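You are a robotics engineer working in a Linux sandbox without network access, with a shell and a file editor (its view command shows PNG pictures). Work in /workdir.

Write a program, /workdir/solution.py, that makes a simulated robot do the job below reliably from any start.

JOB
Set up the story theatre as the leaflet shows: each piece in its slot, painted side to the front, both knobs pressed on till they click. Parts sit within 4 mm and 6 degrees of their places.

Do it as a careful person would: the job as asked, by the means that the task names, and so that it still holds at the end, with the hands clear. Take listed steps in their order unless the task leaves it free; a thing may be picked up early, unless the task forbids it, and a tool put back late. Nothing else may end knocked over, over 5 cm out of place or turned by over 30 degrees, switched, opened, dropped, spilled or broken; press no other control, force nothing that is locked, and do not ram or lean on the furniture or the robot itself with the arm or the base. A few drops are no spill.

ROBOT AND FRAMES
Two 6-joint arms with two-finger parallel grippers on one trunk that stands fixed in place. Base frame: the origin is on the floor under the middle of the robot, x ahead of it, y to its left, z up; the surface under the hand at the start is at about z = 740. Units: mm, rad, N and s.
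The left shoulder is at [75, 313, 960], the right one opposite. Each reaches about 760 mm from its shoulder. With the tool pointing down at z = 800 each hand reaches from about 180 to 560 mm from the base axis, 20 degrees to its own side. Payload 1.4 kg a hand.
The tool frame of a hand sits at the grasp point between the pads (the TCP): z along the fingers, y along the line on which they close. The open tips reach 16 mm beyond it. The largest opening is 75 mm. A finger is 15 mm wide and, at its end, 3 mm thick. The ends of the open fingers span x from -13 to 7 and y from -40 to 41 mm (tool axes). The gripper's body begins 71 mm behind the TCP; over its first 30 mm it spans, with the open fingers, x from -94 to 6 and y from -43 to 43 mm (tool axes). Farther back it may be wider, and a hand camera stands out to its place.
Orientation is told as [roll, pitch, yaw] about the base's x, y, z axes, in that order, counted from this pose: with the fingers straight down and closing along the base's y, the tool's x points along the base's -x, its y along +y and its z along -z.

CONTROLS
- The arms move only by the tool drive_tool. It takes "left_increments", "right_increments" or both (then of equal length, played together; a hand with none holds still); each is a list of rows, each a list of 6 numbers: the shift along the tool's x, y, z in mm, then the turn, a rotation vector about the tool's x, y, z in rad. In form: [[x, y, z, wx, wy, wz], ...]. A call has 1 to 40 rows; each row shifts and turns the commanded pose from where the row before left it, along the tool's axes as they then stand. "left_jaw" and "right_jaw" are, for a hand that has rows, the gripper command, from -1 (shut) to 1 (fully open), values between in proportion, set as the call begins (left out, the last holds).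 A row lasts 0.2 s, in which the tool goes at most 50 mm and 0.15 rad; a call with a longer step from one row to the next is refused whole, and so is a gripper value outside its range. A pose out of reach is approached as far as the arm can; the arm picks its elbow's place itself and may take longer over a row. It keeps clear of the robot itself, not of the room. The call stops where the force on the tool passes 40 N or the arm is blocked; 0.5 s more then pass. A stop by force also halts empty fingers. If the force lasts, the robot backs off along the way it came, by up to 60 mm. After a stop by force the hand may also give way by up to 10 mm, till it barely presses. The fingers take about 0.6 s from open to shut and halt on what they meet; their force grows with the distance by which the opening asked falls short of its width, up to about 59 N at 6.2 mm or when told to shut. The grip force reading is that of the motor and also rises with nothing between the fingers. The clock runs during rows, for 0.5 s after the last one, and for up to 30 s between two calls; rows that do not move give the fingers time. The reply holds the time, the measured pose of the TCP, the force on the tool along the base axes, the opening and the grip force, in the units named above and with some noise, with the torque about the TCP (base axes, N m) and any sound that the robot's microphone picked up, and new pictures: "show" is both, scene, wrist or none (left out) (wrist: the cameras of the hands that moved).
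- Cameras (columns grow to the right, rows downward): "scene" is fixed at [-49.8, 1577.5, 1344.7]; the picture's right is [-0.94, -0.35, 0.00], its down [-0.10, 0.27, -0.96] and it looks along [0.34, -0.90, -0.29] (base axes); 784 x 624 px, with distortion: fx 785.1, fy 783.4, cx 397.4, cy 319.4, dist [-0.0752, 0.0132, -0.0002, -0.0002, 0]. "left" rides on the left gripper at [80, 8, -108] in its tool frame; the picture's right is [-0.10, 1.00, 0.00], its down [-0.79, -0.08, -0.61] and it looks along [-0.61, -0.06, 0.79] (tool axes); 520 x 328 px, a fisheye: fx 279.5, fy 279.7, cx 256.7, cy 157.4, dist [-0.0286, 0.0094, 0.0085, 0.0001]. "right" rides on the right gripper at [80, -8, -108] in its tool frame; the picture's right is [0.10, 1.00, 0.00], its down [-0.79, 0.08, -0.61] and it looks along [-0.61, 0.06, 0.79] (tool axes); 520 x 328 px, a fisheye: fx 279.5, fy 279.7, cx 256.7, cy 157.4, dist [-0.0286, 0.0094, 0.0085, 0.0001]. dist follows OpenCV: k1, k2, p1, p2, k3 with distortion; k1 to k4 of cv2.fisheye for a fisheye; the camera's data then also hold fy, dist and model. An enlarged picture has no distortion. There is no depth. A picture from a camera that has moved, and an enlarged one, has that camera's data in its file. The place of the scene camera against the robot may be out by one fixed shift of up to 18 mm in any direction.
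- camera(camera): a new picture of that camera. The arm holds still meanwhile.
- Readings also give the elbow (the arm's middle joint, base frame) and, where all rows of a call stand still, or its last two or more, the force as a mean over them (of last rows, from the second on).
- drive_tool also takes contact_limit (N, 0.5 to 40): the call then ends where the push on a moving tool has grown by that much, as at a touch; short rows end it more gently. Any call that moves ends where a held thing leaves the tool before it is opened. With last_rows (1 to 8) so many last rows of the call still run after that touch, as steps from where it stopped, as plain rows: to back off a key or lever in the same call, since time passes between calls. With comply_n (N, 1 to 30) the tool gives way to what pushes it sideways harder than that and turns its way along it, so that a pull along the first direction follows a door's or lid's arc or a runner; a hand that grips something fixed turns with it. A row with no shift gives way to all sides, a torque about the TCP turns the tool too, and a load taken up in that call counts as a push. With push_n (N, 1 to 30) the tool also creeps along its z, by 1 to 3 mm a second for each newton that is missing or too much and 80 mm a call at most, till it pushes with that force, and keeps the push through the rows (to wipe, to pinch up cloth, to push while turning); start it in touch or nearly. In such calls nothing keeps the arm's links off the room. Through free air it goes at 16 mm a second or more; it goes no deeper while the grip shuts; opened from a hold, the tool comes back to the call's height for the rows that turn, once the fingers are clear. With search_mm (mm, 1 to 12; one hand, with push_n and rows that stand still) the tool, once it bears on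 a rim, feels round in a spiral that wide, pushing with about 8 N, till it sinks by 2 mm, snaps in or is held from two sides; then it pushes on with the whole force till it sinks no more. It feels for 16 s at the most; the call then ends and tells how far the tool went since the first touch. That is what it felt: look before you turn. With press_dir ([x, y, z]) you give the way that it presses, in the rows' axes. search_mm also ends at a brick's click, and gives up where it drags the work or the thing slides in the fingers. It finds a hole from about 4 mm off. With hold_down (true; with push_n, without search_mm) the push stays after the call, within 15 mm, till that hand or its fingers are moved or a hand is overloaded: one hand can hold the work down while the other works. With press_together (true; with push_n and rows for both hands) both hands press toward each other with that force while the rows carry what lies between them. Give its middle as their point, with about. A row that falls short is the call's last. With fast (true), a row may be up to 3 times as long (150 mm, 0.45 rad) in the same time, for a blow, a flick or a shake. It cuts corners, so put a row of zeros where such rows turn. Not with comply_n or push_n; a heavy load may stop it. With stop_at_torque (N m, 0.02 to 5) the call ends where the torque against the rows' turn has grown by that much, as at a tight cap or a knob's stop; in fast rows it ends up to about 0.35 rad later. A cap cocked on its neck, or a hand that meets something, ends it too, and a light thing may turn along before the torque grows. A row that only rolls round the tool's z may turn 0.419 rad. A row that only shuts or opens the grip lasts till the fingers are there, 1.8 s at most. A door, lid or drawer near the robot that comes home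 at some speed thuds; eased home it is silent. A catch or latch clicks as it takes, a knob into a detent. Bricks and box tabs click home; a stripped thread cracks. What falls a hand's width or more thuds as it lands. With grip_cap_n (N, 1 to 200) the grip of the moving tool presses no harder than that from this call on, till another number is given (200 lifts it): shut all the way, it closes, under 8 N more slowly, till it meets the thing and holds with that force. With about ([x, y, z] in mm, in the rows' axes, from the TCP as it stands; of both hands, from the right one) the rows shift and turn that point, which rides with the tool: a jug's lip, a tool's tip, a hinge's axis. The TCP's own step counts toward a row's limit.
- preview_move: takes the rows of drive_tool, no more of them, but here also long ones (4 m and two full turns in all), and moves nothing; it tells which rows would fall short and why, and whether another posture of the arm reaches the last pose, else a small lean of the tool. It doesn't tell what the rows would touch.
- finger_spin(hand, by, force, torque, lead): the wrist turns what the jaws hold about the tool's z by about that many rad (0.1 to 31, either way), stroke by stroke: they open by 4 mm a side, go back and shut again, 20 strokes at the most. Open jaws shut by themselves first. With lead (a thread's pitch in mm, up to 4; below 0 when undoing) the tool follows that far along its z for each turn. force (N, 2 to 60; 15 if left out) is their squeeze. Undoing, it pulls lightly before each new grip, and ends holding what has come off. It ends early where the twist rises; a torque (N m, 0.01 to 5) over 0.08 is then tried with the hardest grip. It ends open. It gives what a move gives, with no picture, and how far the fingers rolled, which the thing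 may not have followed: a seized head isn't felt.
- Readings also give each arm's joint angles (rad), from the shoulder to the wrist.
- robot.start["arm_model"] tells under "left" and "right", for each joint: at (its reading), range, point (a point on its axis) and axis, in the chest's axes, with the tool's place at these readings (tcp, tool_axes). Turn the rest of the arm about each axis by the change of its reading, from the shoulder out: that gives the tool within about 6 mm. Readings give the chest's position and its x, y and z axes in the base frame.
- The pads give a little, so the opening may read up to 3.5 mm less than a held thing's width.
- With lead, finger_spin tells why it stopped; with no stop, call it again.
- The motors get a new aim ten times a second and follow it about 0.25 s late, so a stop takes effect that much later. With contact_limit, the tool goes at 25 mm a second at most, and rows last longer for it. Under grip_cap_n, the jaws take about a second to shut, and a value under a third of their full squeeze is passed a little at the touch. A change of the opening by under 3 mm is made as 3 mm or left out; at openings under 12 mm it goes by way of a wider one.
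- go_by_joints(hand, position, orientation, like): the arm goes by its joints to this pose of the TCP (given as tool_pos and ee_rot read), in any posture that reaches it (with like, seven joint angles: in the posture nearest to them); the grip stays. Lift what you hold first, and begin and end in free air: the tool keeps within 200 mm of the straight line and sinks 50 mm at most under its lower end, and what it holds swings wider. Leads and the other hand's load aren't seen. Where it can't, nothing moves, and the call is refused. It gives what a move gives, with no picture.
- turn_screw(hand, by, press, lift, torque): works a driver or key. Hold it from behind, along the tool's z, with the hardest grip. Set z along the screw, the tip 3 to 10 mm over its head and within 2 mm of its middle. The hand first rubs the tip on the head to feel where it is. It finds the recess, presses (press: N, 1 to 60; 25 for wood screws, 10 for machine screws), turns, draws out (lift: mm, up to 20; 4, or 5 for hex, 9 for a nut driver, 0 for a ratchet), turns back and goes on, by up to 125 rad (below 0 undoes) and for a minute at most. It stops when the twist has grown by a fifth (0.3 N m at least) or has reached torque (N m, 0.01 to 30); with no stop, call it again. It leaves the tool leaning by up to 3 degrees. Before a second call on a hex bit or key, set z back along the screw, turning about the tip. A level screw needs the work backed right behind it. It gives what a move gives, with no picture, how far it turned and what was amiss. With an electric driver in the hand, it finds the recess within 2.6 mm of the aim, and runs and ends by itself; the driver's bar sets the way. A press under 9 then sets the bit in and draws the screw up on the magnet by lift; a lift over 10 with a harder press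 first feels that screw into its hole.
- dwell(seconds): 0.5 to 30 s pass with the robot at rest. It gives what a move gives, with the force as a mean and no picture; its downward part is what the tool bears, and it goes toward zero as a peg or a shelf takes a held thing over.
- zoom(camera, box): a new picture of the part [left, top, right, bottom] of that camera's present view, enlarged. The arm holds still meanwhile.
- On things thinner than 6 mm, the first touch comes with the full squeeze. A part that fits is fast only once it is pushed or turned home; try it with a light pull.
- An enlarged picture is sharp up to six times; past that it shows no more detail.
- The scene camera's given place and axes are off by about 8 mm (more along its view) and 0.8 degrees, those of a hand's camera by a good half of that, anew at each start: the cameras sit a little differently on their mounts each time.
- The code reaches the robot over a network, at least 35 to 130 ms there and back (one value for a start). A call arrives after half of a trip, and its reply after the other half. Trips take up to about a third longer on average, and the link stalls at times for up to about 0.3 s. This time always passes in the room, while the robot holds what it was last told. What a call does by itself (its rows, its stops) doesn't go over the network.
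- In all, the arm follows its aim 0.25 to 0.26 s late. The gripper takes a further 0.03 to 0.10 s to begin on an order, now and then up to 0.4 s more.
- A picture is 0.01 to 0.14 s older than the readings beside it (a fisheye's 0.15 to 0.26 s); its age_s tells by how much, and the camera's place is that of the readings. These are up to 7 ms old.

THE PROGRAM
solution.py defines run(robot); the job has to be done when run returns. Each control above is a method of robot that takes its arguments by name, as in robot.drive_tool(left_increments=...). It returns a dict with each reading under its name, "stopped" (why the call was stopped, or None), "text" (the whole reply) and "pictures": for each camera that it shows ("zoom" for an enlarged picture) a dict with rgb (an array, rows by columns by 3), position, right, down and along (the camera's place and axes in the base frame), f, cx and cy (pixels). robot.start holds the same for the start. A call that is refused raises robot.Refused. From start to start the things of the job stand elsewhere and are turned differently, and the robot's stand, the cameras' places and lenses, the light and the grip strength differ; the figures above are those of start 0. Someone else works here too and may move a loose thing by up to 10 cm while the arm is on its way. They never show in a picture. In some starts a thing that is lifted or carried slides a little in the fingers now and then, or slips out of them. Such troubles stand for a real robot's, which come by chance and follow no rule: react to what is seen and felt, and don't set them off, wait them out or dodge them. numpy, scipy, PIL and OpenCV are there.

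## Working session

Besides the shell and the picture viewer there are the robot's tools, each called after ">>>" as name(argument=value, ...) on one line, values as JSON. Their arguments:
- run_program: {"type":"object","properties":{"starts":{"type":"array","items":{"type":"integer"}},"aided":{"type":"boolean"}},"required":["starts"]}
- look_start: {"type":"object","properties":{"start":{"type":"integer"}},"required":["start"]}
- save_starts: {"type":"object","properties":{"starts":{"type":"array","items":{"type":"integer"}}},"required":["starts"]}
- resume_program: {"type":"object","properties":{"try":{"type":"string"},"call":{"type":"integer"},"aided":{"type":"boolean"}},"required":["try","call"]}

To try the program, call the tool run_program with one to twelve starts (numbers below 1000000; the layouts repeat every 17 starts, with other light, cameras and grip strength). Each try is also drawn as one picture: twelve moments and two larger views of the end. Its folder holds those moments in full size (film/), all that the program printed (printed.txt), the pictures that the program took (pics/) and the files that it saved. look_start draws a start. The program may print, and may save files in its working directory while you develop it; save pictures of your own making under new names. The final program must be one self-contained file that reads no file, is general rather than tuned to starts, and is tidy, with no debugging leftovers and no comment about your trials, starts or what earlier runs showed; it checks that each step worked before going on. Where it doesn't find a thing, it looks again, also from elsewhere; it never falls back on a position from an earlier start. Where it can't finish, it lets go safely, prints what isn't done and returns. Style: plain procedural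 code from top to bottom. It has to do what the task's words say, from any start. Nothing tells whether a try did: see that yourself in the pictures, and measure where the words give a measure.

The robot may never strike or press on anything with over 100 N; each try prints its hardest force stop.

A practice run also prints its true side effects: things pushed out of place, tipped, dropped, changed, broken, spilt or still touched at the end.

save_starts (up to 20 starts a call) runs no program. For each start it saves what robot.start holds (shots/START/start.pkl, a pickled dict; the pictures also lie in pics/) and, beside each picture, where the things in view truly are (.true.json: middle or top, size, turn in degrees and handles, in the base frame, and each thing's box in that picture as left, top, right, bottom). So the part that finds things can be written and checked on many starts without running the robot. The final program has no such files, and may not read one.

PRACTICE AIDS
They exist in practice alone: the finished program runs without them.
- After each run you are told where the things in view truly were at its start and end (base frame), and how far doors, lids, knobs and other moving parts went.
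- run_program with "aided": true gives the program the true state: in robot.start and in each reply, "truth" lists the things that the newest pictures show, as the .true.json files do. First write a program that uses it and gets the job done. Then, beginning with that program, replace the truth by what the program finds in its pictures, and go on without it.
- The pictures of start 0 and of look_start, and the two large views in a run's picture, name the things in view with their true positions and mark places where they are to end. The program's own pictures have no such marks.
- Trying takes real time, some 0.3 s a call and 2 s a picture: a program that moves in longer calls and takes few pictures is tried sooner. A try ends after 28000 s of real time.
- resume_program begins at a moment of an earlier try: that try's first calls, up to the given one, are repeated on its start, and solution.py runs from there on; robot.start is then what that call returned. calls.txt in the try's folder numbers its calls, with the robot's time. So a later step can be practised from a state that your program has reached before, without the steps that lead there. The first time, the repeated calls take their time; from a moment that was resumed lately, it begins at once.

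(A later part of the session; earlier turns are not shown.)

```bash
cd /workdir && wc -l src/*.py && cat tmp_run.py
```

```text
    84 src/a_geo.py
   220 src/b_models.py
   202 src/c_vision.py
    89 src/d_arm.py
   208 src/e_belief.py
   176 src/f_motion.py
   329 src/g_find.py
   584 src/h_job.py
   204 src/i_drag.py
   143 src/j_steps.py
  2239 total


def body(robot):
    resume(robot,'022_start53',659)
    out=[]
    v=look('right',where('right knob')[None,:3,3]+(0,0,11));out.append((v,where('right knob')))
    put_away('right','right knob')
    for name in KNOBS:
      for k,toward in enumerate(((-1,0,0.1),(-1,0,0.7),(-1,0,1.6))):
        T=viewpoint('right',apply(where(name),MODELS[name]['points']*1.4+(0,0,3)),190,toward,seed=k)
        make_room('right',[T]);travel('right',T,20);call('dwell',seconds=1)
        w=look('right');sight_carriers(w);find_loose(w,name)
        v=look('right',where(name)[None,:3,3]+(0,0,11));out.append((v,where(name)))
    pickle.dump([({k:x for k,x in v.items() if k not in('robot',)},T) for v,T in out],open('knobs.pkl','wb'))


def run(robot):
    dev_run(robot, body)
```

```bash
cd /workdir && cat src/a_geo.py src/b_models.py
```

```text
import itertools
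import math

import cv2
import numpy as np
from scipy.optimize import least_squares
from scipy.sparse.csgraph import dijkstra
from scipy.spatial import KDTree
from scipy.spatial.transform import Rotation
from scipy.stats import theilslopes

# ---------------------------------------------------------------- poses (4 x 4, mm)

DEG = np.pi / 180


def pose(x=0.0, y=0.0, z=0.0, rx=0.0, ry=0.0, rz=0.0):
    """A shift, and turns about the fixed x, y, z axes in that order."""
    a, b, c, d, e, f = math.cos(rx), math.sin(rx), math.cos(ry), math.sin(ry), math.cos(rz), math.sin(rz)
    return np.array([[e * c, e * d * b - f * a, e * d * a + f * b, x],
                     [f * c, f * d * b + e * a, f * d * a - e * b, y],
                     [-d, c * b, c * a, z],
                     [0, 0, 0, 1.0]])


def twist(v):
    """The pose of a shift v[:3] and a rotation vector v[3:]."""
    T = np.eye(4)
    T[:3, :3] = cv2.Rodrigues(np.array(v[3:], float))[0]
    T[:3, 3] = v[:3]
    return T


def untwist(T):
    return np.r_[T[:3, 3], Rotation.from_matrix(T[:3, :3]).as_rotvec()]


def inv(T):
    out = np.eye(4)
    out[:3, :3] = T[:3, :3].T
    out[:3, 3] = -T[:3, :3].T @ T[:3, 3]
    return out


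def adjoint(T):
    """Turns a small twist of the frame T into one of the frame that T is given in."""
    R = T[:3, :3]
    return np.block([[R, np.cross(T[:3, 3], R.T).T], [np.zeros((3, 3)), R]])


def apply(T, points):
    return np.asarray(points, float) @ T[:3, :3].T + T[:3, 3]


def yaw_of(T):
    return np.arctan2(T[1, 0], T[0, 0])


def wrap(a):
    return (a + np.pi) % (2 * np.pi) - np.pi


def norm(v):
    return np.linalg.norm(v, axis=-1)


def gap_between(A, B):
    """Distance and angle between two poses."""
    d = untwist(inv(A) @ B)
    return norm(d[:3]), norm(d[3:])


def shifted(T, by):
    """T moved along the base axes."""
    out = T.copy()
    out[:3, 3] += by
    return out


def blend(A, B, share):
    return A @ twist(untwist(inv(A) @ B) * share)


STATE = {}


# ---------------------------------------------------------------- shapes of the kit

UPRIGHT = pose(rx=90 * DEG)  # a prism whose outline is drawn in x and z


def rectangle(width, depth, x=0.0, y=0.0):
    return np.array([(-1, -1), (1, -1), (1, 1), (-1, 1)]) * (width / 2, depth / 2) + (x, y)


def box(x0, x1, z0, z1):
    return rectangle(x1 - x0, z1 - z0, (x0 + x1) / 2, (z0 + z1) / 2)


def oval(x, y, a, b=None, sides=24):
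    t = np.linspace(0, 2 * np.pi, sides, endpoint=False)
    return np.c_[x + a * np.cos(t), y + (b or a) * np.sin(t)]


def inside(polygon, xy):
    a, b = polygon, np.roll(polygon, -1, 0)
    x, y = xy[:, :1], xy[:, 1:]
    crosses = (a[:, 1] > y) != (b[:, 1] > y)
    at = a[:, 0] + (y - a[:, 1]) * (b[:, 0] - a[:, 0]) / (b[:, 1] - a[:, 1] + 1e-12)
    return (crosses & (x < at)).sum(1) % 2 == 1


def prism(polygon, low, high, T=np.eye(4)):
    polygon = np.array(polygon, float)
    if cv2.contourArea(polygon.astype(np.float32), True) < 0:
        polygon = polygon[::-1]
    corners = np.array([[*polygon.min(0), low], [*polygon.max(0), high]])
    return dict(polygon=polygon, span=(low, high), T=T, middle=corners.mean(0), half=(corners[1] - corners[0]) / 2)


def block(x0, x1, y0, y1, z0, z1):
    return prism(box(x0, x1, y0, y1), z0, z1)


def edge_samples(a, b, n1, n2, sharp=True, light=(0, 0, 0), pitch=2.0):
    """Rows of (point, direction, both faces' normals, way to the lighter side, sharpness) along a line."""
    a, b = np.array(a, float), np.array(b, float)
    count = max(1, round(norm(b - a) / pitch))
    return [np.r_[a + (b - a) * (i + 0.5) / count, (b - a) / norm(b - a), n1, n2, light, sharp]
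            for i in range(count)]


def outward(polygon):
    e = np.roll(polygon, -1, 0) - polygon
    return np.c_[e[:, 1], -e[:, 0], np.zeros(len(e))] / norm(e)[:, None]


def moved_samples(rows, T):
    rows = np.array(rows)
    rows[:, :15] = (rows[:, :15].reshape(-1, 5, 3) @ T[:3, :3].T).reshape(-1, 15)
    rows[:, :3] += T[:3, 3]
    return rows


def prism_samples(solid, pitch=2.0, bottom=True):
    polygon, (low, high) = solid['polygon'], solid['span']
    normals, rows = outward(polygon), []
    for i, (a, b) in enumerate(zip(polygon, np.roll(polygon, -1, 0))):
        rows += edge_samples([*a, high], [*b, high], (0, 0, 1), normals[i], pitch=pitch)
        if bottom:
            rows += edge_samples([*a, low], [*b, low], (0, 0, -1), normals[i], pitch=pitch)
        rows += edge_samples([*a, low], [*a, high], normals[i - 1], normals[i],
                             normals[i - 1] @ normals[i] < 0.65, pitch=pitch)
    return list(moved_samples(rows, solid['T']))


def rim_samples(polygon, z, pitch=2.0, dark_inside=False):
    """A hole's rim or a painted line in an upward face."""
    rows = []
    for a, b, n in zip(polygon, np.roll(polygon, -1, 0), outward(polygon)):
        rows += edge_samples([*a, z], [*b, z], (0, 0, 1), (0, 0, 1), light=0.1 * n * dark_inside, pitch=pitch)
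    return rows


def surface_points(solid, pitch):
    polygon, (low, high) = solid['polygon'], solid['span']
    rim = np.concatenate([np.linspace(a, b, int(norm(b - a) / pitch) + 1, endpoint=False)
                          for a, b in zip(polygon, np.roll(polygon, -1, 0))])
    grid = np.array(list(itertools.product(*(np.arange(a + 1, b, 1.5 * pitch)
                                             for a, b in zip(polygon.min(0), polygon.max(0))))))
    layers = [(rim, z) for z in np.linspace(low, high, int((high - low) / pitch) + 2)]
    layers += [(grid[inside(polygon, grid)], z) for z in (low, high)]
    return apply(solid['T'], np.concatenate([np.c_[xy, np.full(len(xy), z)] for xy, z in layers]))


def make_model(solids, rows=(), pitch=12):
    """Solids to hide and to avoid, edges to seek in pictures, and points of the surface."""
    points = np.concatenate([surface_points(solid, pitch) for solid in solids])
    keep = np.unique(np.round(points / (0.4 * pitch)), axis=0, return_index=True)[1]
    return dict(solids=solids, edges=np.array(rows).reshape(-1, 16), points=points[keep],
                low=points.min(0), high=points.max(0))


def flat_model(outlines, paint, tab, pitch=1.5):
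    """A piece of 8 mm ply: its origin is on top of the tab's middle, its painted side faces -y."""
    solids = [prism(o, -4, 4, UPRIGHT) for o in outlines + [box(-tab / 2, tab / 2, -TAB, 0)]]
    rows = []
    for solid in solids:
        own = np.array(prism_samples(solid, pitch))
        beside = (own[:, :3] + 0.15 * (own[:, 6:9] + own[:, 9:12]))[:, ::2]
        covered = np.any([inside(other['polygon'], beside) for other in solids if other is not solid], 0)
        rows += list(own[~covered])
    for patch in paint:
        rows += list(moved_samples(rim_samples(np.array(patch, float), 4, pitch), UPRIGHT))
    return make_model(solids, rows)


def curtain_model(side):
    outline = np.array([(-12, 0), (12, 0), (4, 41), (19, 80), (26, 120), (-12, 120)]) * (side, 1)
    return flat_model([outline], [box(-12, 4.3, 38, 44) * (side, 1)], 18, 2)


def backdrop_model():
    corner = oval(0, 0, 12)[:7] + (98, 113)
    outline = np.r_[[(-110, 0), (110, 0)], corner, corner[::-1] * (-1, 1)]
    return flat_model([outline], [oval(51.5, 98, 13), oval(7.5, 88, 14, 5)], 160, 4)


def stage_model():
    slab = prism(rectangle(280, 156), -22, 0)
    rows = prism_samples(slab, 4, bottom=False)
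    for x, y, length, _, _ in SLOTS.values():
        rows += rim_samples(rectangle(length + 0.4, 8.4, x, y), 0, 1.5, True)
    for x in (-122, 122):
        rows += rim_samples(rectangle(14.4, 14.4, x, -56), 0, 1.5, True)
    return make_model([slab], rows, 20)


def board_model():
    slab = prism(rectangle(260, 300), -16, 0)
    rows = prism_samples(slab, 4, bottom=False)
    for _, _, length, x, y in SLOTS.values():
        rows += rim_samples(rectangle(length + 0.4, 8.4, x, y), 0, 2.5, True)
    return make_model([slab], rows, 20)


def tray_model():
    walls = [prism(rectangle(*size), 0, 6) for size in ((5, 310, -132.5), (5, 310, 132.5), (270, 5, 0, -152.5), (270, 5, 0, 152.5))]
    holder = prism(rectangle(120, 40, 35, 70), 0, 14)
    rows = prism_samples(holder, 2)
    for rim in (rectangle(270, 310), rectangle(260, 300)[::-1]):
        for a, b, n in zip(rim, np.roll(rim, -1, 0), outward(rim)):
            rows += edge_samples([*a, 6], [*b, 6], (0, 0, 1), n, False, 0.1 * n, 3)
            rows += edge_samples([*a, 0.1], [*b, 0.1], n, n, True, 0.1 * n, 3)
    pegs = [prism(oval(x, -70, 3.5, sides=8), 0, 7) for x in (-5, 75)]
    return make_model(walls + pegs + [holder, block(-135, 135, -155, 155, -6, 0)], rows, 30)


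def pillar_model():
    square = rectangle(22, 22)
    body, tab, peg = prism(square, 0, SHOULDER), prism(rectangle(14, 14), -TAB, 0), prism(oval(0, 0, 4), SHOULDER, PEG_TOP)
    rows = prism_samples(body, 2.3) + prism_samples(tab, 1.3) + prism_samples(peg, 1.3, False)
    for z in (9, 13, SHOULDER - 13, SHOULDER - 9):
        for a, b, n in zip(square, np.roll(square, -1, 0), outward(square)):
            rows += edge_samples([*a, z], [*b, z], n, n)
    return make_model([body, tab, peg], rows)


def arch_model():
    bar = prism(rectangle(270, 22), 0, 16)
    crest = prism(oval(0, 16, 85, 24, 32)[:17], -6, 6, UPRIGHT)
    rows = prism_samples(bar, 3) + [row for row in prism_samples(crest, 3) if row[2] > 16.1]
    for x in (-122, 122):
        rows += rim_samples(oval(x, 0, 4.5, sides=16), 16, 2, True)
    t = np.arange(10) * np.pi / 5
    star = np.c_[-np.sin(t), np.cos(t)] * np.tile([[1], [0.42]], (5, 1))
    for x, z, size, turn in [(*s, turn) for s in ((0, 26.5, 9), (-26, 24.5, 6), (26, 24.5, 6)) for turn in (0, np.pi)]:
        rows += list(moved_samples(rim_samples(star * size + (x, z), 6), pose(rz=turn) @ UPRIGHT))
    return make_model([bar, crest], rows)


def knob_model():
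    profile = np.array([(0, 0), (9, 0), (10.2, 4), (10.3, 11), (8.5, 17), (5, 22), (0, 22)])
    normals, rows, half = outward(profile), [], np.pi / 24
    for t in np.arange(24) * 2 * half:
        for i in range(1, len(profile) - 1):
            (r, z), (r_up, z_up) = profile[i:i + 2]
            below, above = [np.array([n[0], 0, n[1]]) for n in normals[i - 1:i + 1]]
            left, right = pose(rz=t - half)[:3, :3], pose(rz=t + half)[:3, :3]
            mid = pose(rz=t)[:3, :3]
            rows += edge_samples(left @ (r, 0, z), right @ (r, 0, z), mid @ below, mid @ above, False, pitch=1.3)
            if r_up:
                rows += edge_samples(mid @ (r, 0, z), mid @ (r_up, 0, z_up), left @ above, right @ above, False, pitch=1.1)
    return make_model([prism(oval(0, 0, 8.5, sides=12), 0.5, 16)], rows)


TAB, SHOULDER, PEG_TOP = 12, 125, 150
# x and y on the stage, tab's length, x and y on the scenery board; in the leaflet's order
SLOTS = {'hare': (47, -16, 20, 75, -115), 'duck': (0, -16, 20, 0, -115), 'sheep': (-47, -16, 20, -75, -115),
         'barn': (66, 22, 30, 85, -45), 'gate': (-2, 22, 30, 0, -45), 'tree': (-68, 22, 30, -85, -45),
         'backdrop': (0, 60, 160, 0, 115),
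         'left curtain': (-96, -56, 18, -57, 35), 'right curtain': (96, -56, 18, 57, 35)}
FOOT = box(-17, 17, 0, 5)
MODELS = {
    'stage': stage_model(), 'board': board_model(), 'tray': tray_model(), 'arch': arch_model(),
    'hare': flat_model([FOOT, oval(3, 15, 12), oval(-7, 27, 8, 6), oval(-4, 38, 3, 9), oval(15.5, 10, 3.5, 4)],
                       [oval(-4, 39, 1.4, 6, 12), oval(-9, 28, 1.1, sides=6)], 20, 1),
    'duck': flat_model([FOOT, oval(-1, 13, 13, 9), oval(7, 25, 7), [(13, 22.4), (20, 24.7), (13, 27.5)]],
                       [oval(-3, 14, 7, 4), oval(8.6, 27, 1.1, sides=6)], 20, 1),
    'sheep': flat_model([FOOT, box(-9, 10, 4, 14), oval(1, 21, 15, 11), oval(-14.6, 28, 6, 5.5)],
                        [box(-9, -4, 5, 11), box(5, 10, 5, 11)], 20, 1),
    'barn': flat_model([[(-28, 0), (28, 0), (28, 48), (0, 76), (-28, 48)]],
                       [box(-14, 14, 0, 32), oval(0, 49, 6)], 30),
    'gate': flat_model([box(-22, -16, 0, 48), box(16, 22, 0, 48), box(-22, 22, 0, 40)], [box(-16, 16, 0, 6.7)], 30),
    'tree': flat_model([box(-19, 19, 0, 5), box(-6, 6, 4, 45), oval(0, 68.3, 28, 26.7)],
                       [oval(x, z, 3, sides=10) for x, z in ((-4, 82), (-17, 77), (13, 74), (-15, 62), (4, 56), (18, 59))],
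                       30),
    'backdrop': backdrop_model(), 'left curtain': curtain_model(1), 'right curtain': curtain_model(-1),
}
PILLARS, KNOBS = ('left pillar', 'right pillar'), ('left knob', 'right knob')
LOOSE = {'arch': 'blue', **dict.fromkeys(KNOBS, 'yellow')}  # parts that may stand anywhere, and their colours
HOMES = {**{name: ('board', pose(*slot[3:])) for name, slot in SLOTS.items()},
         **{name: ('tray', pose(x, 70, 14)) for name, x in zip(PILLARS, (-5, 75))}}
MODELS.update(dict.fromkeys(PILLARS, pillar_model()), **dict.fromkeys(KNOBS, knob_model()))
```

```bash
cd /workdir && cat src/c_vision.py src/d_arm.py src/e_belief.py
```

```text
# ---------------------------------------------------------------- pictures and edge fitting

def make_view(picture):
    """A picture with its camera's pose and the colour image that edges are sought in."""
    view = dict(picture, robot=[])
    view['T'] = np.eye(4)
    view['T'][:3] = np.c_[picture['right'], picture['down'], picture['along'], picture['position']]
    view['T'] = twist(untwist(view['T']))
    view['tone'] = cv2.GaussianBlur((picture['rgb'].astype(np.float32) / 160) ** 1.6, (0, 0), 0.6)
    return view


def project(view, X):
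    """Pixels of points that are given in the camera's frame."""
    k = view.get('dist')
    if view.get('model') == 'fisheye':
        r = np.hypot(X[..., 0], X[..., 1]) + 1e-9
        t = np.minimum(np.arctan2(r, X[..., 2]), 1.5)
        xy = X[..., :2] * (t * (1 + k[0] * t**2 + k[1] * t**4 + k[2] * t**6 + k[3] * t**8) / r)[..., None]
    else:
        xy = X[..., :2] / np.maximum(X[..., 2:], 1.0)
        if k is not None:
            x, y = xy[..., 0], xy[..., 1]
            r2 = np.minimum(x * x + y * y, 1.5)
            s = 1 + k[0] * r2 + k[1] * r2**2 + k[4] * r2**3
            xy = np.stack([x * s + 2 * k[2] * x * y + k[3] * (r2 + 2 * x * x),
                           y * s + 2 * k[3] * x * y + k[2] * (r2 + 2 * y * y)], -1)
    return xy * (view['f'], view.get('fy', view['f'])) + (view['cx'], view['cy'])


def pixels(view, points):
    return project(view, apply(inv(view['T']), points))


def in_picture(view, uv, border=3):
    rows, columns = view['rgb'].shape[:2]
    return (uv[..., 0] > border) & (uv[..., 0] < columns - 1 - border) & \
        (uv[..., 1] > border) & (uv[..., 1] < rows - 1 - border)


def sample(image, uv):
    """The image's values at pixels of any shape."""
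    flat = uv.reshape(-1, 2).astype(np.float32)
    count = len(flat)
    flat = np.concatenate([flat, np.zeros((256 - count % 256, 2), np.float32)]).reshape(-1, 256, 2)
    values = cv2.remap(image, flat, None, cv2.INTER_LINEAR, borderMode=cv2.BORDER_REPLICATE)
    return values.reshape(-1, *image.shape[2:])[:count].reshape(uv.shape[:-1] + image.shape[2:])


def blocked(solid, eye, points):
    """Which lines from the eye to the points pass through a prism (all in the prism's frame)."""
    polygon = solid['polygon']
    low, high = solid['middle'] - solid['half'], solid['middle'] + solid['half']
    way = points - eye + 1e-9
    t0, t1 = (low - eye) / way, (high - eye) / way
    enter, leave = np.maximum(np.minimum(t0, t1).max(1), 0), np.minimum(np.maximum(t0, t1).min(1), 1)
    hit = enter < leave
    if hit.any():
        way = way[hit, :2]
        p, d = eye[:2] + way * (enter[hit, None] + 1e-7), way * (leave - enter)[hit, None]
        e = np.roll(polygon, -1, 0) - polygon
        w = polygon[None] - p[:, None]
        det = d[:, :1] * e[:, 1] - d[:, 1:] * e[:, 0] + 1e-12
        s = (w[..., 0] * e[:, 1] - w[..., 1] * e[:, 0]) / det
        u = (w[..., 0] * d[:, 1:] - w[..., 1] * d[:, :1]) / det
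        hit[hit] = ((s > 0) & (s < 1) & (u >= 0) & (u <= 1)).any(1) | inside(polygon, p)
    return hit


def hidden(eye, points, scene):
    """Which points are covered by the scene's (model, pose) pairs."""
    out = np.zeros(len(points), bool)
    for model, T in scene:
        for solid in model['solids']:
            back = inv(T @ solid['T'])
            out |= blocked(solid, apply(back, eye), apply(back, points))
    return out


def placed(parts, T):
    return [(model, T @ local) for model, local in parts]


def seen_edges(view, parts, T, scene, most=700):
    """Samples of a rigid group's edges that the camera sees, in the group's frame."""
    rows = np.concatenate([moved_samples(model['edges'], local) for model, local in parts])
    at, along, n1, n2, _ = rows[:, :15].reshape(-1, 5, 3).transpose(1, 0, 2)
    to_eye = apply(inv(T), view['T'][:3, 3]) - at
    to_eye /= norm(to_eye)[:, None]
    a, b = (to_eye * n1).sum(1), (to_eye * n2).sum(1)
    uv = pixels(view, apply(T, at))
    keep = np.where(rows[:, 15] > 0, np.maximum(a, b) > 0.06, (a > 0) != (b > 0))
    index = np.flatnonzero(keep & (np.abs((to_eye * along).sum(1)) < 0.97) & in_picture(view, uv))
    index = index[np.sort(np.unique(uv[index] // 2 @ (1, 1000), return_index=True)[1])]
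    lifted = apply(T, (at + 0.3 * (n1 + n2) + 0.5 * to_eye)[index])
    covers = placed(parts, T) + list(scene) + placed(view['robot'], view['T'])
    index = index[~hidden(view['T'][:3, 3], lifted, covers)]
    return rows[index[np.linspace(0, len(index) - 1, min(most, len(index))).astype(int)]]


def edge_motion(view, T, rows):
    """The samples' pixels, their normals in the picture, and how the pixels move with a twist of T."""
    at = rows[:, :3]
    uv = pixels(view, apply(T, at))
    pull = np.stack([(pixels(view, apply(T, at + 0.05 * axis)) - uv) / 0.05 for axis in np.eye(3)], 2)
    tangent = (pull * rows[:, None, 3:6]).sum(2)
    normal = tangent[:, ::-1] * (1, -1) / (norm(tangent)[:, None] + 1e-9)
    return uv, normal, np.concatenate([pull, np.cross(at[:, None], pull)], 2)


def distances_from_edges(rgb, within=True):
    """For each of eight directions, every pixel's distance from an edge of about that direction."""
    smooth = cv2.GaussianBlur(rgb, (0, 0), 1.1)
    gx, gy = cv2.Sobel(smooth, cv2.CV_32F, 1, 0), cv2.Sobel(smooth, cv2.CV_32F, 0, 1)
    angle = np.arctan2(2 * (gx * gy).sum(2), (gx * gx - gy * gy).sum(2)) / 2
    edge = (cv2.Canny(smooth, 20, 36, L2gradient=True) > 0) & within
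    near = [edge & (np.abs(wrap(2 * (angle - k * np.pi / 8))) < 0.75) for k in range(8)]
    return np.array([cv2.distanceTransform(np.uint8(~m), cv2.DIST_L2, 3) for m in near]).clip(0, 1000)


def direction_of(normal):
    return np.round(np.arctan2(normal[:, 1], normal[:, 0]) * 8 / np.pi).astype(int) % 8


def rough_fit(views, parts, T, covariance, scene):
    """Try many poses within the covariance, and close in on those whose edges lie nearest to the pictures'."""
    random = np.random.default_rng(0)
    sets = [(view, seen_edges(view, parts, T, scene, 200)) for view in views]
    sets = [(view, rows) for view, rows in sets if len(rows)]
    start, hold = T, np.linalg.inv(covariance)
    for _ in range(7 if sets else 0):
        steps = random.standard_normal((1500, 6)) @ np.linalg.cholesky(covariance).T * 1.2
        motions = [edge_motion(view, T, rows) for view, rows in sets]
        moves = [np.float32(J) @ np.float32(steps.T) for _, _, J in motions]
        size = max(move.std() for move in moves)
        if size < 0.8:
            break
        scores = []
        for (view, _), (uv, normal, _), move in zip(sets, motions, moves):
            if 'distances' not in view:
                view['distances'] = distances_from_edges(view['rgb'])
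            distances, k = view['distances'], direction_of(normal)
            u = np.clip(uv[:, :1] + move[:, 0] + 0.5, 0, distances.shape[2] - 1).astype(int)
            v = np.clip(uv[:, 1:] + move[:, 1] + 0.5, 0, distances.shape[1] - 1).astype(int)
            scores.append(1 / (1 + (distances[k[:, None], v, u] / max(1.5, 0.3 * size)) ** 2))
        away = steps + untwist(inv(start) @ T)
        score = np.concatenate(scores).mean(0) - 0.002 * ((away @ hold) * away).sum(1)
        best = steps[np.argsort(-score)[:30]]
        T, covariance = T @ twist(best[:10].mean(0)), np.cov(best.T) + 0.03 * covariance
    return T


def match_edges(view, uv, normal, side, reach):
    """For each sample the offset (pixels) of the picture's likeliest edge along the normal, and a weight."""
    offsets = np.arange(-2 * math.ceil(reach) - 4, 2 * math.ceil(reach) + 5) / 2
    line = uv[:, None] + offsets[:, None] * normal[:, None]
    tone = sum(sample(view['tone'], line + s * normal[:, None, ::-1] * (1, -1)) for s in (-1.2, 0, 1.2)) / 3
    step = tone[:, 4:] - tone[:, :-4]
    strength = 100 * norm(step) / np.sqrt(tone.mean((1, 2))[:, None] + 0.05)
    strength[(step[..., 2] * side[:, None] < -1e-6) | ~in_picture(view, line[:, 2:-2], 1)] = 0
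    offsets, before, here, after = offsets[3:-3], strength[:, :-2], strength[:, 1:-1], strength[:, 2:]
    peak = (here >= before) & (here > after) & (here > 5)
    rows, best = np.arange(len(uv)), (peak * here / (here + 25) * np.exp(-(offsets / reach) ** 2)).argmax(1)
    before, here, after = before[rows, best], here[rows, best], after[rows, best]
    fine = 0.25 * (after - before) / np.maximum(2 * here - before - after, 1e-3)
    return offsets[best] + np.clip(fine, -0.3, 0.3), peak[rows, best] * here / (here + 15)


def fit(views, parts, start, covariance, scene=(), search=None):
    """Move a rigid group of (model, pose in the group) till its edges lie on those of the pictures.

    The covariance tells how far it may be from the start, along and about its own axes.
    Gives the pose, the share of the edges that were met, and the new covariance."""
    hold, sets = np.linalg.inv(covariance), []
    T = rough_fit(views, parts, start, covariance if search is None else np.linalg.inv(hold + np.linalg.inv(search)), scene)
    for round_, reach in enumerate((4, 3, 2, 1.5, 1.5)):
        if round_ in (0, 3):
            sets = [(view, seen_edges(view, parts, T, scene)) for view in views]
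            sets = [(view, rows) for view, rows in sets if len(rows)]
        if sum(len(rows) for _, rows in sets) < 15:
            return start, 0.0, covariance
        matches = []
        for view, rows in sets:
            uv, normal, J = edge_motion(view, T, rows)
            J = (J * normal[:, :, None]).sum(1)
            offset, weight = match_edges(view, uv, normal, (J[:, :3] * rows[:, 12:15]).sum(1), reach)
            matches.append((J, offset, weight, np.full(len(J), min(1, 100 / len(J)))))
        J, offset, weight, worth = map(np.concatenate, zip(*matches))
        away, step = untwist(inv(start) @ T), np.zeros(6)
        for scale in (0.7 * reach, 0.45 * reach, 0.35 * reach, 0.35 * reach):
            w = worth * weight / (1 + ((offset - J @ step) / scale) ** 2) ** 2 / (0.5 * reach) ** 2
            H = J.T @ (J * w[:, None]) + hold
            step = np.linalg.solve(H, J.T @ (w * offset) - hold @ away)
        T = T @ twist(step)
    return T, float(np.mean((np.abs(offset - J @ step) < 1) & (weight > 0.3))), np.linalg.inv(H)


def slack(*spreads):
    """A covariance from three spreads in mm and three in degrees."""
    return np.diag((np.array(spreads) * (1, 1, 1, DEG, DEG, DEG)) ** 2)


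# ---------------------------------------------------------------- the arms

SIDE = {'left': 1, 'right': -1}
OTHER = {'left': 'right', 'right': 'left'}
DOWN = pose(ry=np.pi)  # fingers straight down, closing along y
UPPER_ARM, FOREARM, FOREARM_BEND = 264.0, math.hypot(245, 60), math.atan2(245, 60)
# joints: azimuth, shoulder, elbow, wrist pitch, wrist swing, roll
LOWEST = np.array([-2.5, -1.536, 0.30, -1.536, -1.536, -2.059])
HIGHEST = np.array([2.5, 2.059, 3.054, 1.536, 1.536, 2.059])


def link_poses(hand, q):
    """Shoulder, elbow, wrist pitch joint, wrist centre and tool."""
    shoulder = pose(60, 300 * SIDE[hand], 960, rz=q[0]) @ pose(20, ry=q[1])
    elbow = shoulder @ pose(z=UPPER_ARM, ry=q[2] - np.pi / 2)
    pitch = elbow @ pose(245, 0, 60, ry=q[3] - np.pi / 2)
    wrist = pitch @ pose(z=-74, rx=q[4])
    return shoulder, elbow, pitch, wrist, wrist @ pose(rz=q[5]) @ pose(-44, 0, -166.3, ry=np.pi)


def forward(hand, q):
    return link_poses(hand, q)[-1]


def inverse(hand, T):
    """The joints for a tool pose, and how far inside the arm's limits that is (rad, below 0: outside)."""
    wrist = apply(T, (-44, 0, -166.3)) - (60, 300 * SIDE[hand], 960)
    azimuth = math.atan2(wrist[1], wrist[0])
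    own = pose(rz=-azimuth) @ T
    pitch, swing = math.atan2(-own[2, 2], own[0, 2]), math.asin(np.clip(own[1, 2], -1, 1))
    pitch = wrap(pitch - np.pi / 2) + np.pi / 2
    roll = yaw_of(pose(rx=swing, ry=pitch - np.pi / 2).T @ own @ DOWN)
    out, up = math.hypot(wrist[0], wrist[1]) - 20 - 74 * math.cos(pitch), wrist[2] + 74 * math.sin(pitch)
    span = math.hypot(out, up)
    bend = math.acos(np.clip((span**2 - UPPER_ARM**2 - FOREARM**2) / (2 * UPPER_ARM * FOREARM), -1, 1))
    shoulder = math.atan2(out, up) - math.atan2(FOREARM * math.sin(bend), UPPER_ARM + FOREARM * math.cos(bend))
    elbow = bend + np.pi / 2 - FOREARM_BEND
    q = np.array([azimuth, shoulder, elbow, pitch + np.pi / 2 - shoulder - elbow, swing, roll])
    return q, min((q - LOWEST).min(), (HIGHEST - q).min(), (UPPER_ARM + FOREARM - span) / 100)


def finger_model(side):
    """One finger, its inner face at y = 0; its edges are the outline that the hand's own camera sees."""
    solids = [prism(outline, *sorted((-side * inner, -side * outer)), UPRIGHT) for outline, inner, outer in (
        ([(7, 16), (-7, 16), (-25, -4), (7, -4)], 0, 6.5), ([(7, -4), (-25, -4), (-47, -30), (7, -30)], 1, 16),
        ([(7, -30), (-47, -30), (-94, -70), (7, -70)], 2, 28))]
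    line = np.array([(6.5, 24.1, -50), (6.5, 15.7, -30), (6.5, 7.3, -9), (6.5, 5.2, 4), (6.5, 2.9, 16), (6.5, 0, 16),
                     (-7.2, 0, 15.8), (-43.7, 1.85, -27)]) * (1, side, 1)
    rows = [row for a, b in zip(line, line[1:]) for row in edge_samples(a, b, (5, 0, -3), (5, 0, -3), pitch=1.5)]
    return make_model(solids, rows, 10)


FINGERS = {side: finger_model(side) for side in (1, -1)}
SKIN = np.concatenate([surface_points(solid, 3) for solid in FINGERS[1]['solids'][:2]])
PALM = make_model([block(-94, 8, -46, 46, -101, -62), block(-78, -10, -34, 34, -200, -101)], pitch=22)
CAMERA = make_model([block(64, 98, -24, 24, -128, -92), block(-10, 64, -14, 14, -135, -105)], pitch=18)
LINKS = [make_model([block(*sizes)], pitch=45) for sizes in (
    (-45, 45, -45, 45, -40, 300), (-40, 285, -40, 40, -40, 100), (-40, 80, -40, 40, -110, 40))]


def finger_parts(T, gap):
    return [(FINGERS[side], T @ pose(y=side * gap / 2)) for side in (1, -1)]


def finger_skin(T, gap):
    """Close-set points on the front halves of both fingers."""
    return apply(T, np.concatenate([(SKIN + (0, gap / 2, 0)) * (1, side, 1) for side in (1, -1)]))


def arm_parts(hand, q, gap):
    """The arm as (model, pose) pairs, the camera first."""
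    *links, _, T = link_poses(hand, q)
    return [(CAMERA, T), (PALM, T)] + finger_parts(T, gap) + list(zip(LINKS, links))


def read_gap(hand):
    return STATE['reply'][hand + '_finger_gap']


def read_tool(hand):
    reply = STATE['reply']
    return pose(*reply[hand + '_tool_pos'], *reply[hand + '_ee_rot']) @ DOWN


def read_joints(hand):
    a, s = STATE['reply'][hand + '_joint angles'], SIDE[hand]
    return np.array([-s * a[0], a[1], a[3], a[4], s * (a[5] - np.pi / 2), s * a[6]])


# ---------------------------------------------------------------- what is believed about the arms and the things

class Trouble(Exception):
    """A step did not work: what went wrong, and then any carriers that have to be sought again."""


CARRIERS = {'stage': 762, 'board': 756, 'tray': 746}  # the heights of their frames
PLAY = 0.25 * DEG  # the part of a joint's error that changes with the posture
UNKNOWNS = {**{(hand, kind): spread for hand in SIDE for kind, spread in (
    ('joints', [2.5 * DEG] * 6), ('play', [PLAY] * 6), ('camera', [4] * 3 + [0.3 * DEG] * 3))},
    **{name: [30, 30, 0.1] for name in CARRIERS}}
AT = {key: slice(end - len(spread), end)
      for (key, spread), end in zip(UNKNOWNS.items(), np.cumsum([len(s) for s in UNKNOWNS.values()]))}


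def start_belief(robot):
    """A Kalman filter over the unknowns; 'on' holds what each other thing rides on, and its pose there."""
    spreads = np.concatenate(list(UNKNOWNS.values()))
    STATE.update(robot=robot, reply=robot.start, x=np.zeros(len(spreads)), P=np.diag(spreads**2), on={}, found=set(),
                 lost={}, fallen=set(), clicked=set(), width={}, heard='', troubles=0)
    STATE['lens'] = {hand: make_view(robot.start['pictures'][hand]) for hand in SIDE}
    for hand, lens in STATE['lens'].items():
        lens['seat'] = inv(read_tool(hand)) @ lens['T']


def call(control, **arguments):
    """Use a control that moves or waits; the more an arm has moved, the less is known of its play."""
    before = {hand: read_joints(hand) for hand in SIDE}
    STATE['reply'] = getattr(STATE['robot'], control)(**arguments)
    STATE['heard'] += str(STATE['reply'].get('heard', ''))
    for hand in SIDE:
        at, kept = AT[hand, 'play'], math.exp(-np.abs(read_joints(hand) - before[hand]).sum() / 1.5 - 0.002)
        STATE['x'][at] *= kept
        STATE['P'][at] *= kept
        STATE['P'][:, at] *= kept
        STATE['P'][at, at] += np.eye(6) * PLAY**2 * (1 - kept**2)
    for hand in SIDE:
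        for name in riders(hand):
            if read_gap(hand) < STATE['width'][hand] - 5:
                STATE['width'][hand] = read_gap(hand) + 1
                if read_gap(hand) < 4:
                    lose(name)
                raise Trouble(f'the {name} has slipped')
    return STATE['reply']


def lose(name):
    """Forget where a part is, but for where it was last."""
    STATE['lost'][name] = where(name)
    del STATE['on'][name]


def disturb(name, mm):
    """A carrier may have been moved by about so much."""
    STATE['P'][AT[name], AT[name]] += np.diag([mm, mm, min(mm / 150, 0.1)]) ** 2


def joint_errors(hand, x=None):
    x = STATE['x'] if x is None else x
    return x[AT[hand, 'joints']] + x[AT[hand, 'play']]


def correction(hand, q, x=None):
    """What turns a pose that is read at these joints into the true one."""
    return forward(hand, q + joint_errors(hand, x)) @ inv(forward(hand, q))


def true_joints(hand):
    return read_joints(hand) + joint_errors(hand)


def camera_pose(view, x=None):
    x = STATE['x'] if x is None else x
    return correction(view['hand'], view['joints'], x) @ view['read'] @ twist(x[AT[view['hand'], 'camera']])


def where(name, x=None):
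    """The believed pose of a hand's tool or of a thing."""
    x = STATE['x'] if x is None else x
    if name == 'table':
        return np.eye(4)
    if name in SIDE:
        return correction(name, read_joints(name), x) @ read_tool(name)
    if name in CARRIERS:
        return pose(*x[AT[name]][:2], CARRIERS[name], rz=x[AT[name]][2])
    parent, local = STATE['on'][name]
    return where(parent, x) @ local


def put(name, parent, T):
    STATE['on'][name] = (parent, inv(where(parent)) @ T)


def riders(parent):
    return [name for name, (other, _) in STATE['on'].items() if other == parent]


def holder(name):
    """The hand that holds a part, if any."""
    return next((hand for hand in SIDE if name in riders(hand)), None)


def group(name, without=()):
    """A thing and what rides on it, as (model, pose in the thing's frame)."""
    own = [] if name in SIDE else [(MODELS[name], np.eye(4))]
    return own + [(MODELS[other], STATE['on'][other][1]) for other in riders(name) if other not in without]


def things(without=()):
    names = sorted(STATE['found']) + list(STATE['on'])
    return [(MODELS[name], where(name)) for name in names if name not in without]


def robot_parts(hand):
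    return arm_parts(hand, true_joints(hand), read_gap(hand))


def hand_view(hand, picture):
    view = make_view(picture)
    return refresh(dict(view, hand=hand, read=view['T'], joints=read_joints(hand)))


def refresh(view):
    """Bring the view's camera pose, and the robot's parts that may hide things in it, up to date."""
    view['T'] = camera_pose(view)
    view['robot'] = placed(robot_parts(view['hand'])[1:4] + robot_parts(OTHER[view['hand']]), inv(view['T']))
    return view


def look(hand, points=None):
    """A picture from a hand's camera; with points, an enlarged one round them."""
    if points is None:
        return hand_view(hand, STATE['robot'].camera(camera=hand)['pictures'][hand])
    lens = STATE['lens'][hand]
    uv = pixels(dict(lens, T=where(hand) @ lens['seat'] @ twist(STATE['x'][AT[hand, 'camera']])), points)
    half = np.clip(np.ptp(uv, axis=0).max() / 2 + 10, 60, 150)
    middle = np.clip((uv.min(0) + uv.max(0)) / 2, half, np.array(lens['rgb'].shape[1::-1]) - half)
    window = [int(v) for v in np.r_[middle - half, middle + half]]
    return hand_view(hand, STATE['robot'].zoom(camera=hand, box=window)['pictures']['zoom'])


def trial_fit(view, name, parts, scene, x, P, search=None):
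    """Fit a carrier or the fingers in a view; gives the share of edges met and the filter's state after that."""
    def relative(state):
        return inv(camera_pose(view, state)) @ where(name, state)

    seen = relative(x)
    J = np.stack([untwist(inv(seen) @ relative(x + step)) / 1e-5 for step in np.eye(len(x)) * 1e-5], 1)
    before = J @ P @ J.T + slack(0.05, 0.05, 0.05, 0.01, 0.01, 0.01)
    view['T'] = camera_pose(view, x)
    T, share, after = fit([view], parts, view['T'] @ seen, before, scene, search)
    gain = P @ J.T @ np.linalg.inv(before)
    for _ in range(3):
        x = x + gain @ untwist(inv(relative(x)) @ inv(view['T']) @ T)
    return share, x, P - gain @ (before - after) @ gain.T


def sight(view, name, without=(), above=-100):
    """Improve the belief from a carrier's edges above this height; tells whether it was seen about where it should be."""
    fixed = [other for other in riders(name) if other not in (*without, *STATE['fallen']) and
             (name == 'stage' or other not in LOOSE)]
    parts = [(dict(model, edges=model['edges'][model['edges'][:, 2] + T[2, 3] > above]), T)
             for model, T in group(name, set(riders(name)) - set(fixed))]
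    scene = things([name] + fixed)
    share, x, P = trial_fit(view, name, parts, scene, STATE['x'], STATE['P'])
    for at, spread in ((AT[view['hand'], 'play'], [3 * PLAY] * 6), (AT[name], [10, 10, 3 * DEG])):
        if 0 < share < 0.72:
            wider = STATE['P'].copy()
            wider[at, at] += np.diag(spread) ** 2
            other = trial_fit(view, name, parts, scene, STATE['x'], wider)
            note('wider', view, name, len(spread), share, other[0], (other[1] - x)[AT[name]])
            if other[0] > max(share + 0.08, 0.62):
                share, x, P = other
    note('sight', view, name, share)
    if share > 0.5:
        STATE.update(x=x, P=P)
    refresh(view)
    return share > 0.5


def sight_fingers(view):
    """The open fingers tell how the camera sits on the hand."""
    hand = view['hand']
    dark = np.repeat(np.clip(view['rgb'].max(2), 70, 120)[..., None], 3, 2)
    outline = make_view(dict(view, rgb=dark))
    share, x, P = trial_fit(outline, hand, [(dict(m, solids=[]), T) for m, T in finger_parts(np.eye(4), read_gap(hand))],
                            [], STATE['x'], STATE['P'])
    note('fingers', view, hand, share)
    if share > 0.6:
        STATE.update(x=x, P=P)
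    refresh(view)
    return share > 0.6


def spread_about_middle(name, *spreads):
    about = adjoint(pose(*(MODELS[name]['low'] + MODELS[name]['high']) / 2))
    return about @ slack(*spreads) @ about.T


def sight_thing(views, name, covariance, least=0.5):
    """Improve the pose of a piece from these views; tells whether it was seen about where it should be."""
    T, share, after = fit([refresh(view) for view in views], group(name), where(name), covariance, things([name]))
    note('thing', name, share, de(where(name), T))
    if share > least:
        put(name, STATE['on'][name][0], T)
    return share > least
```

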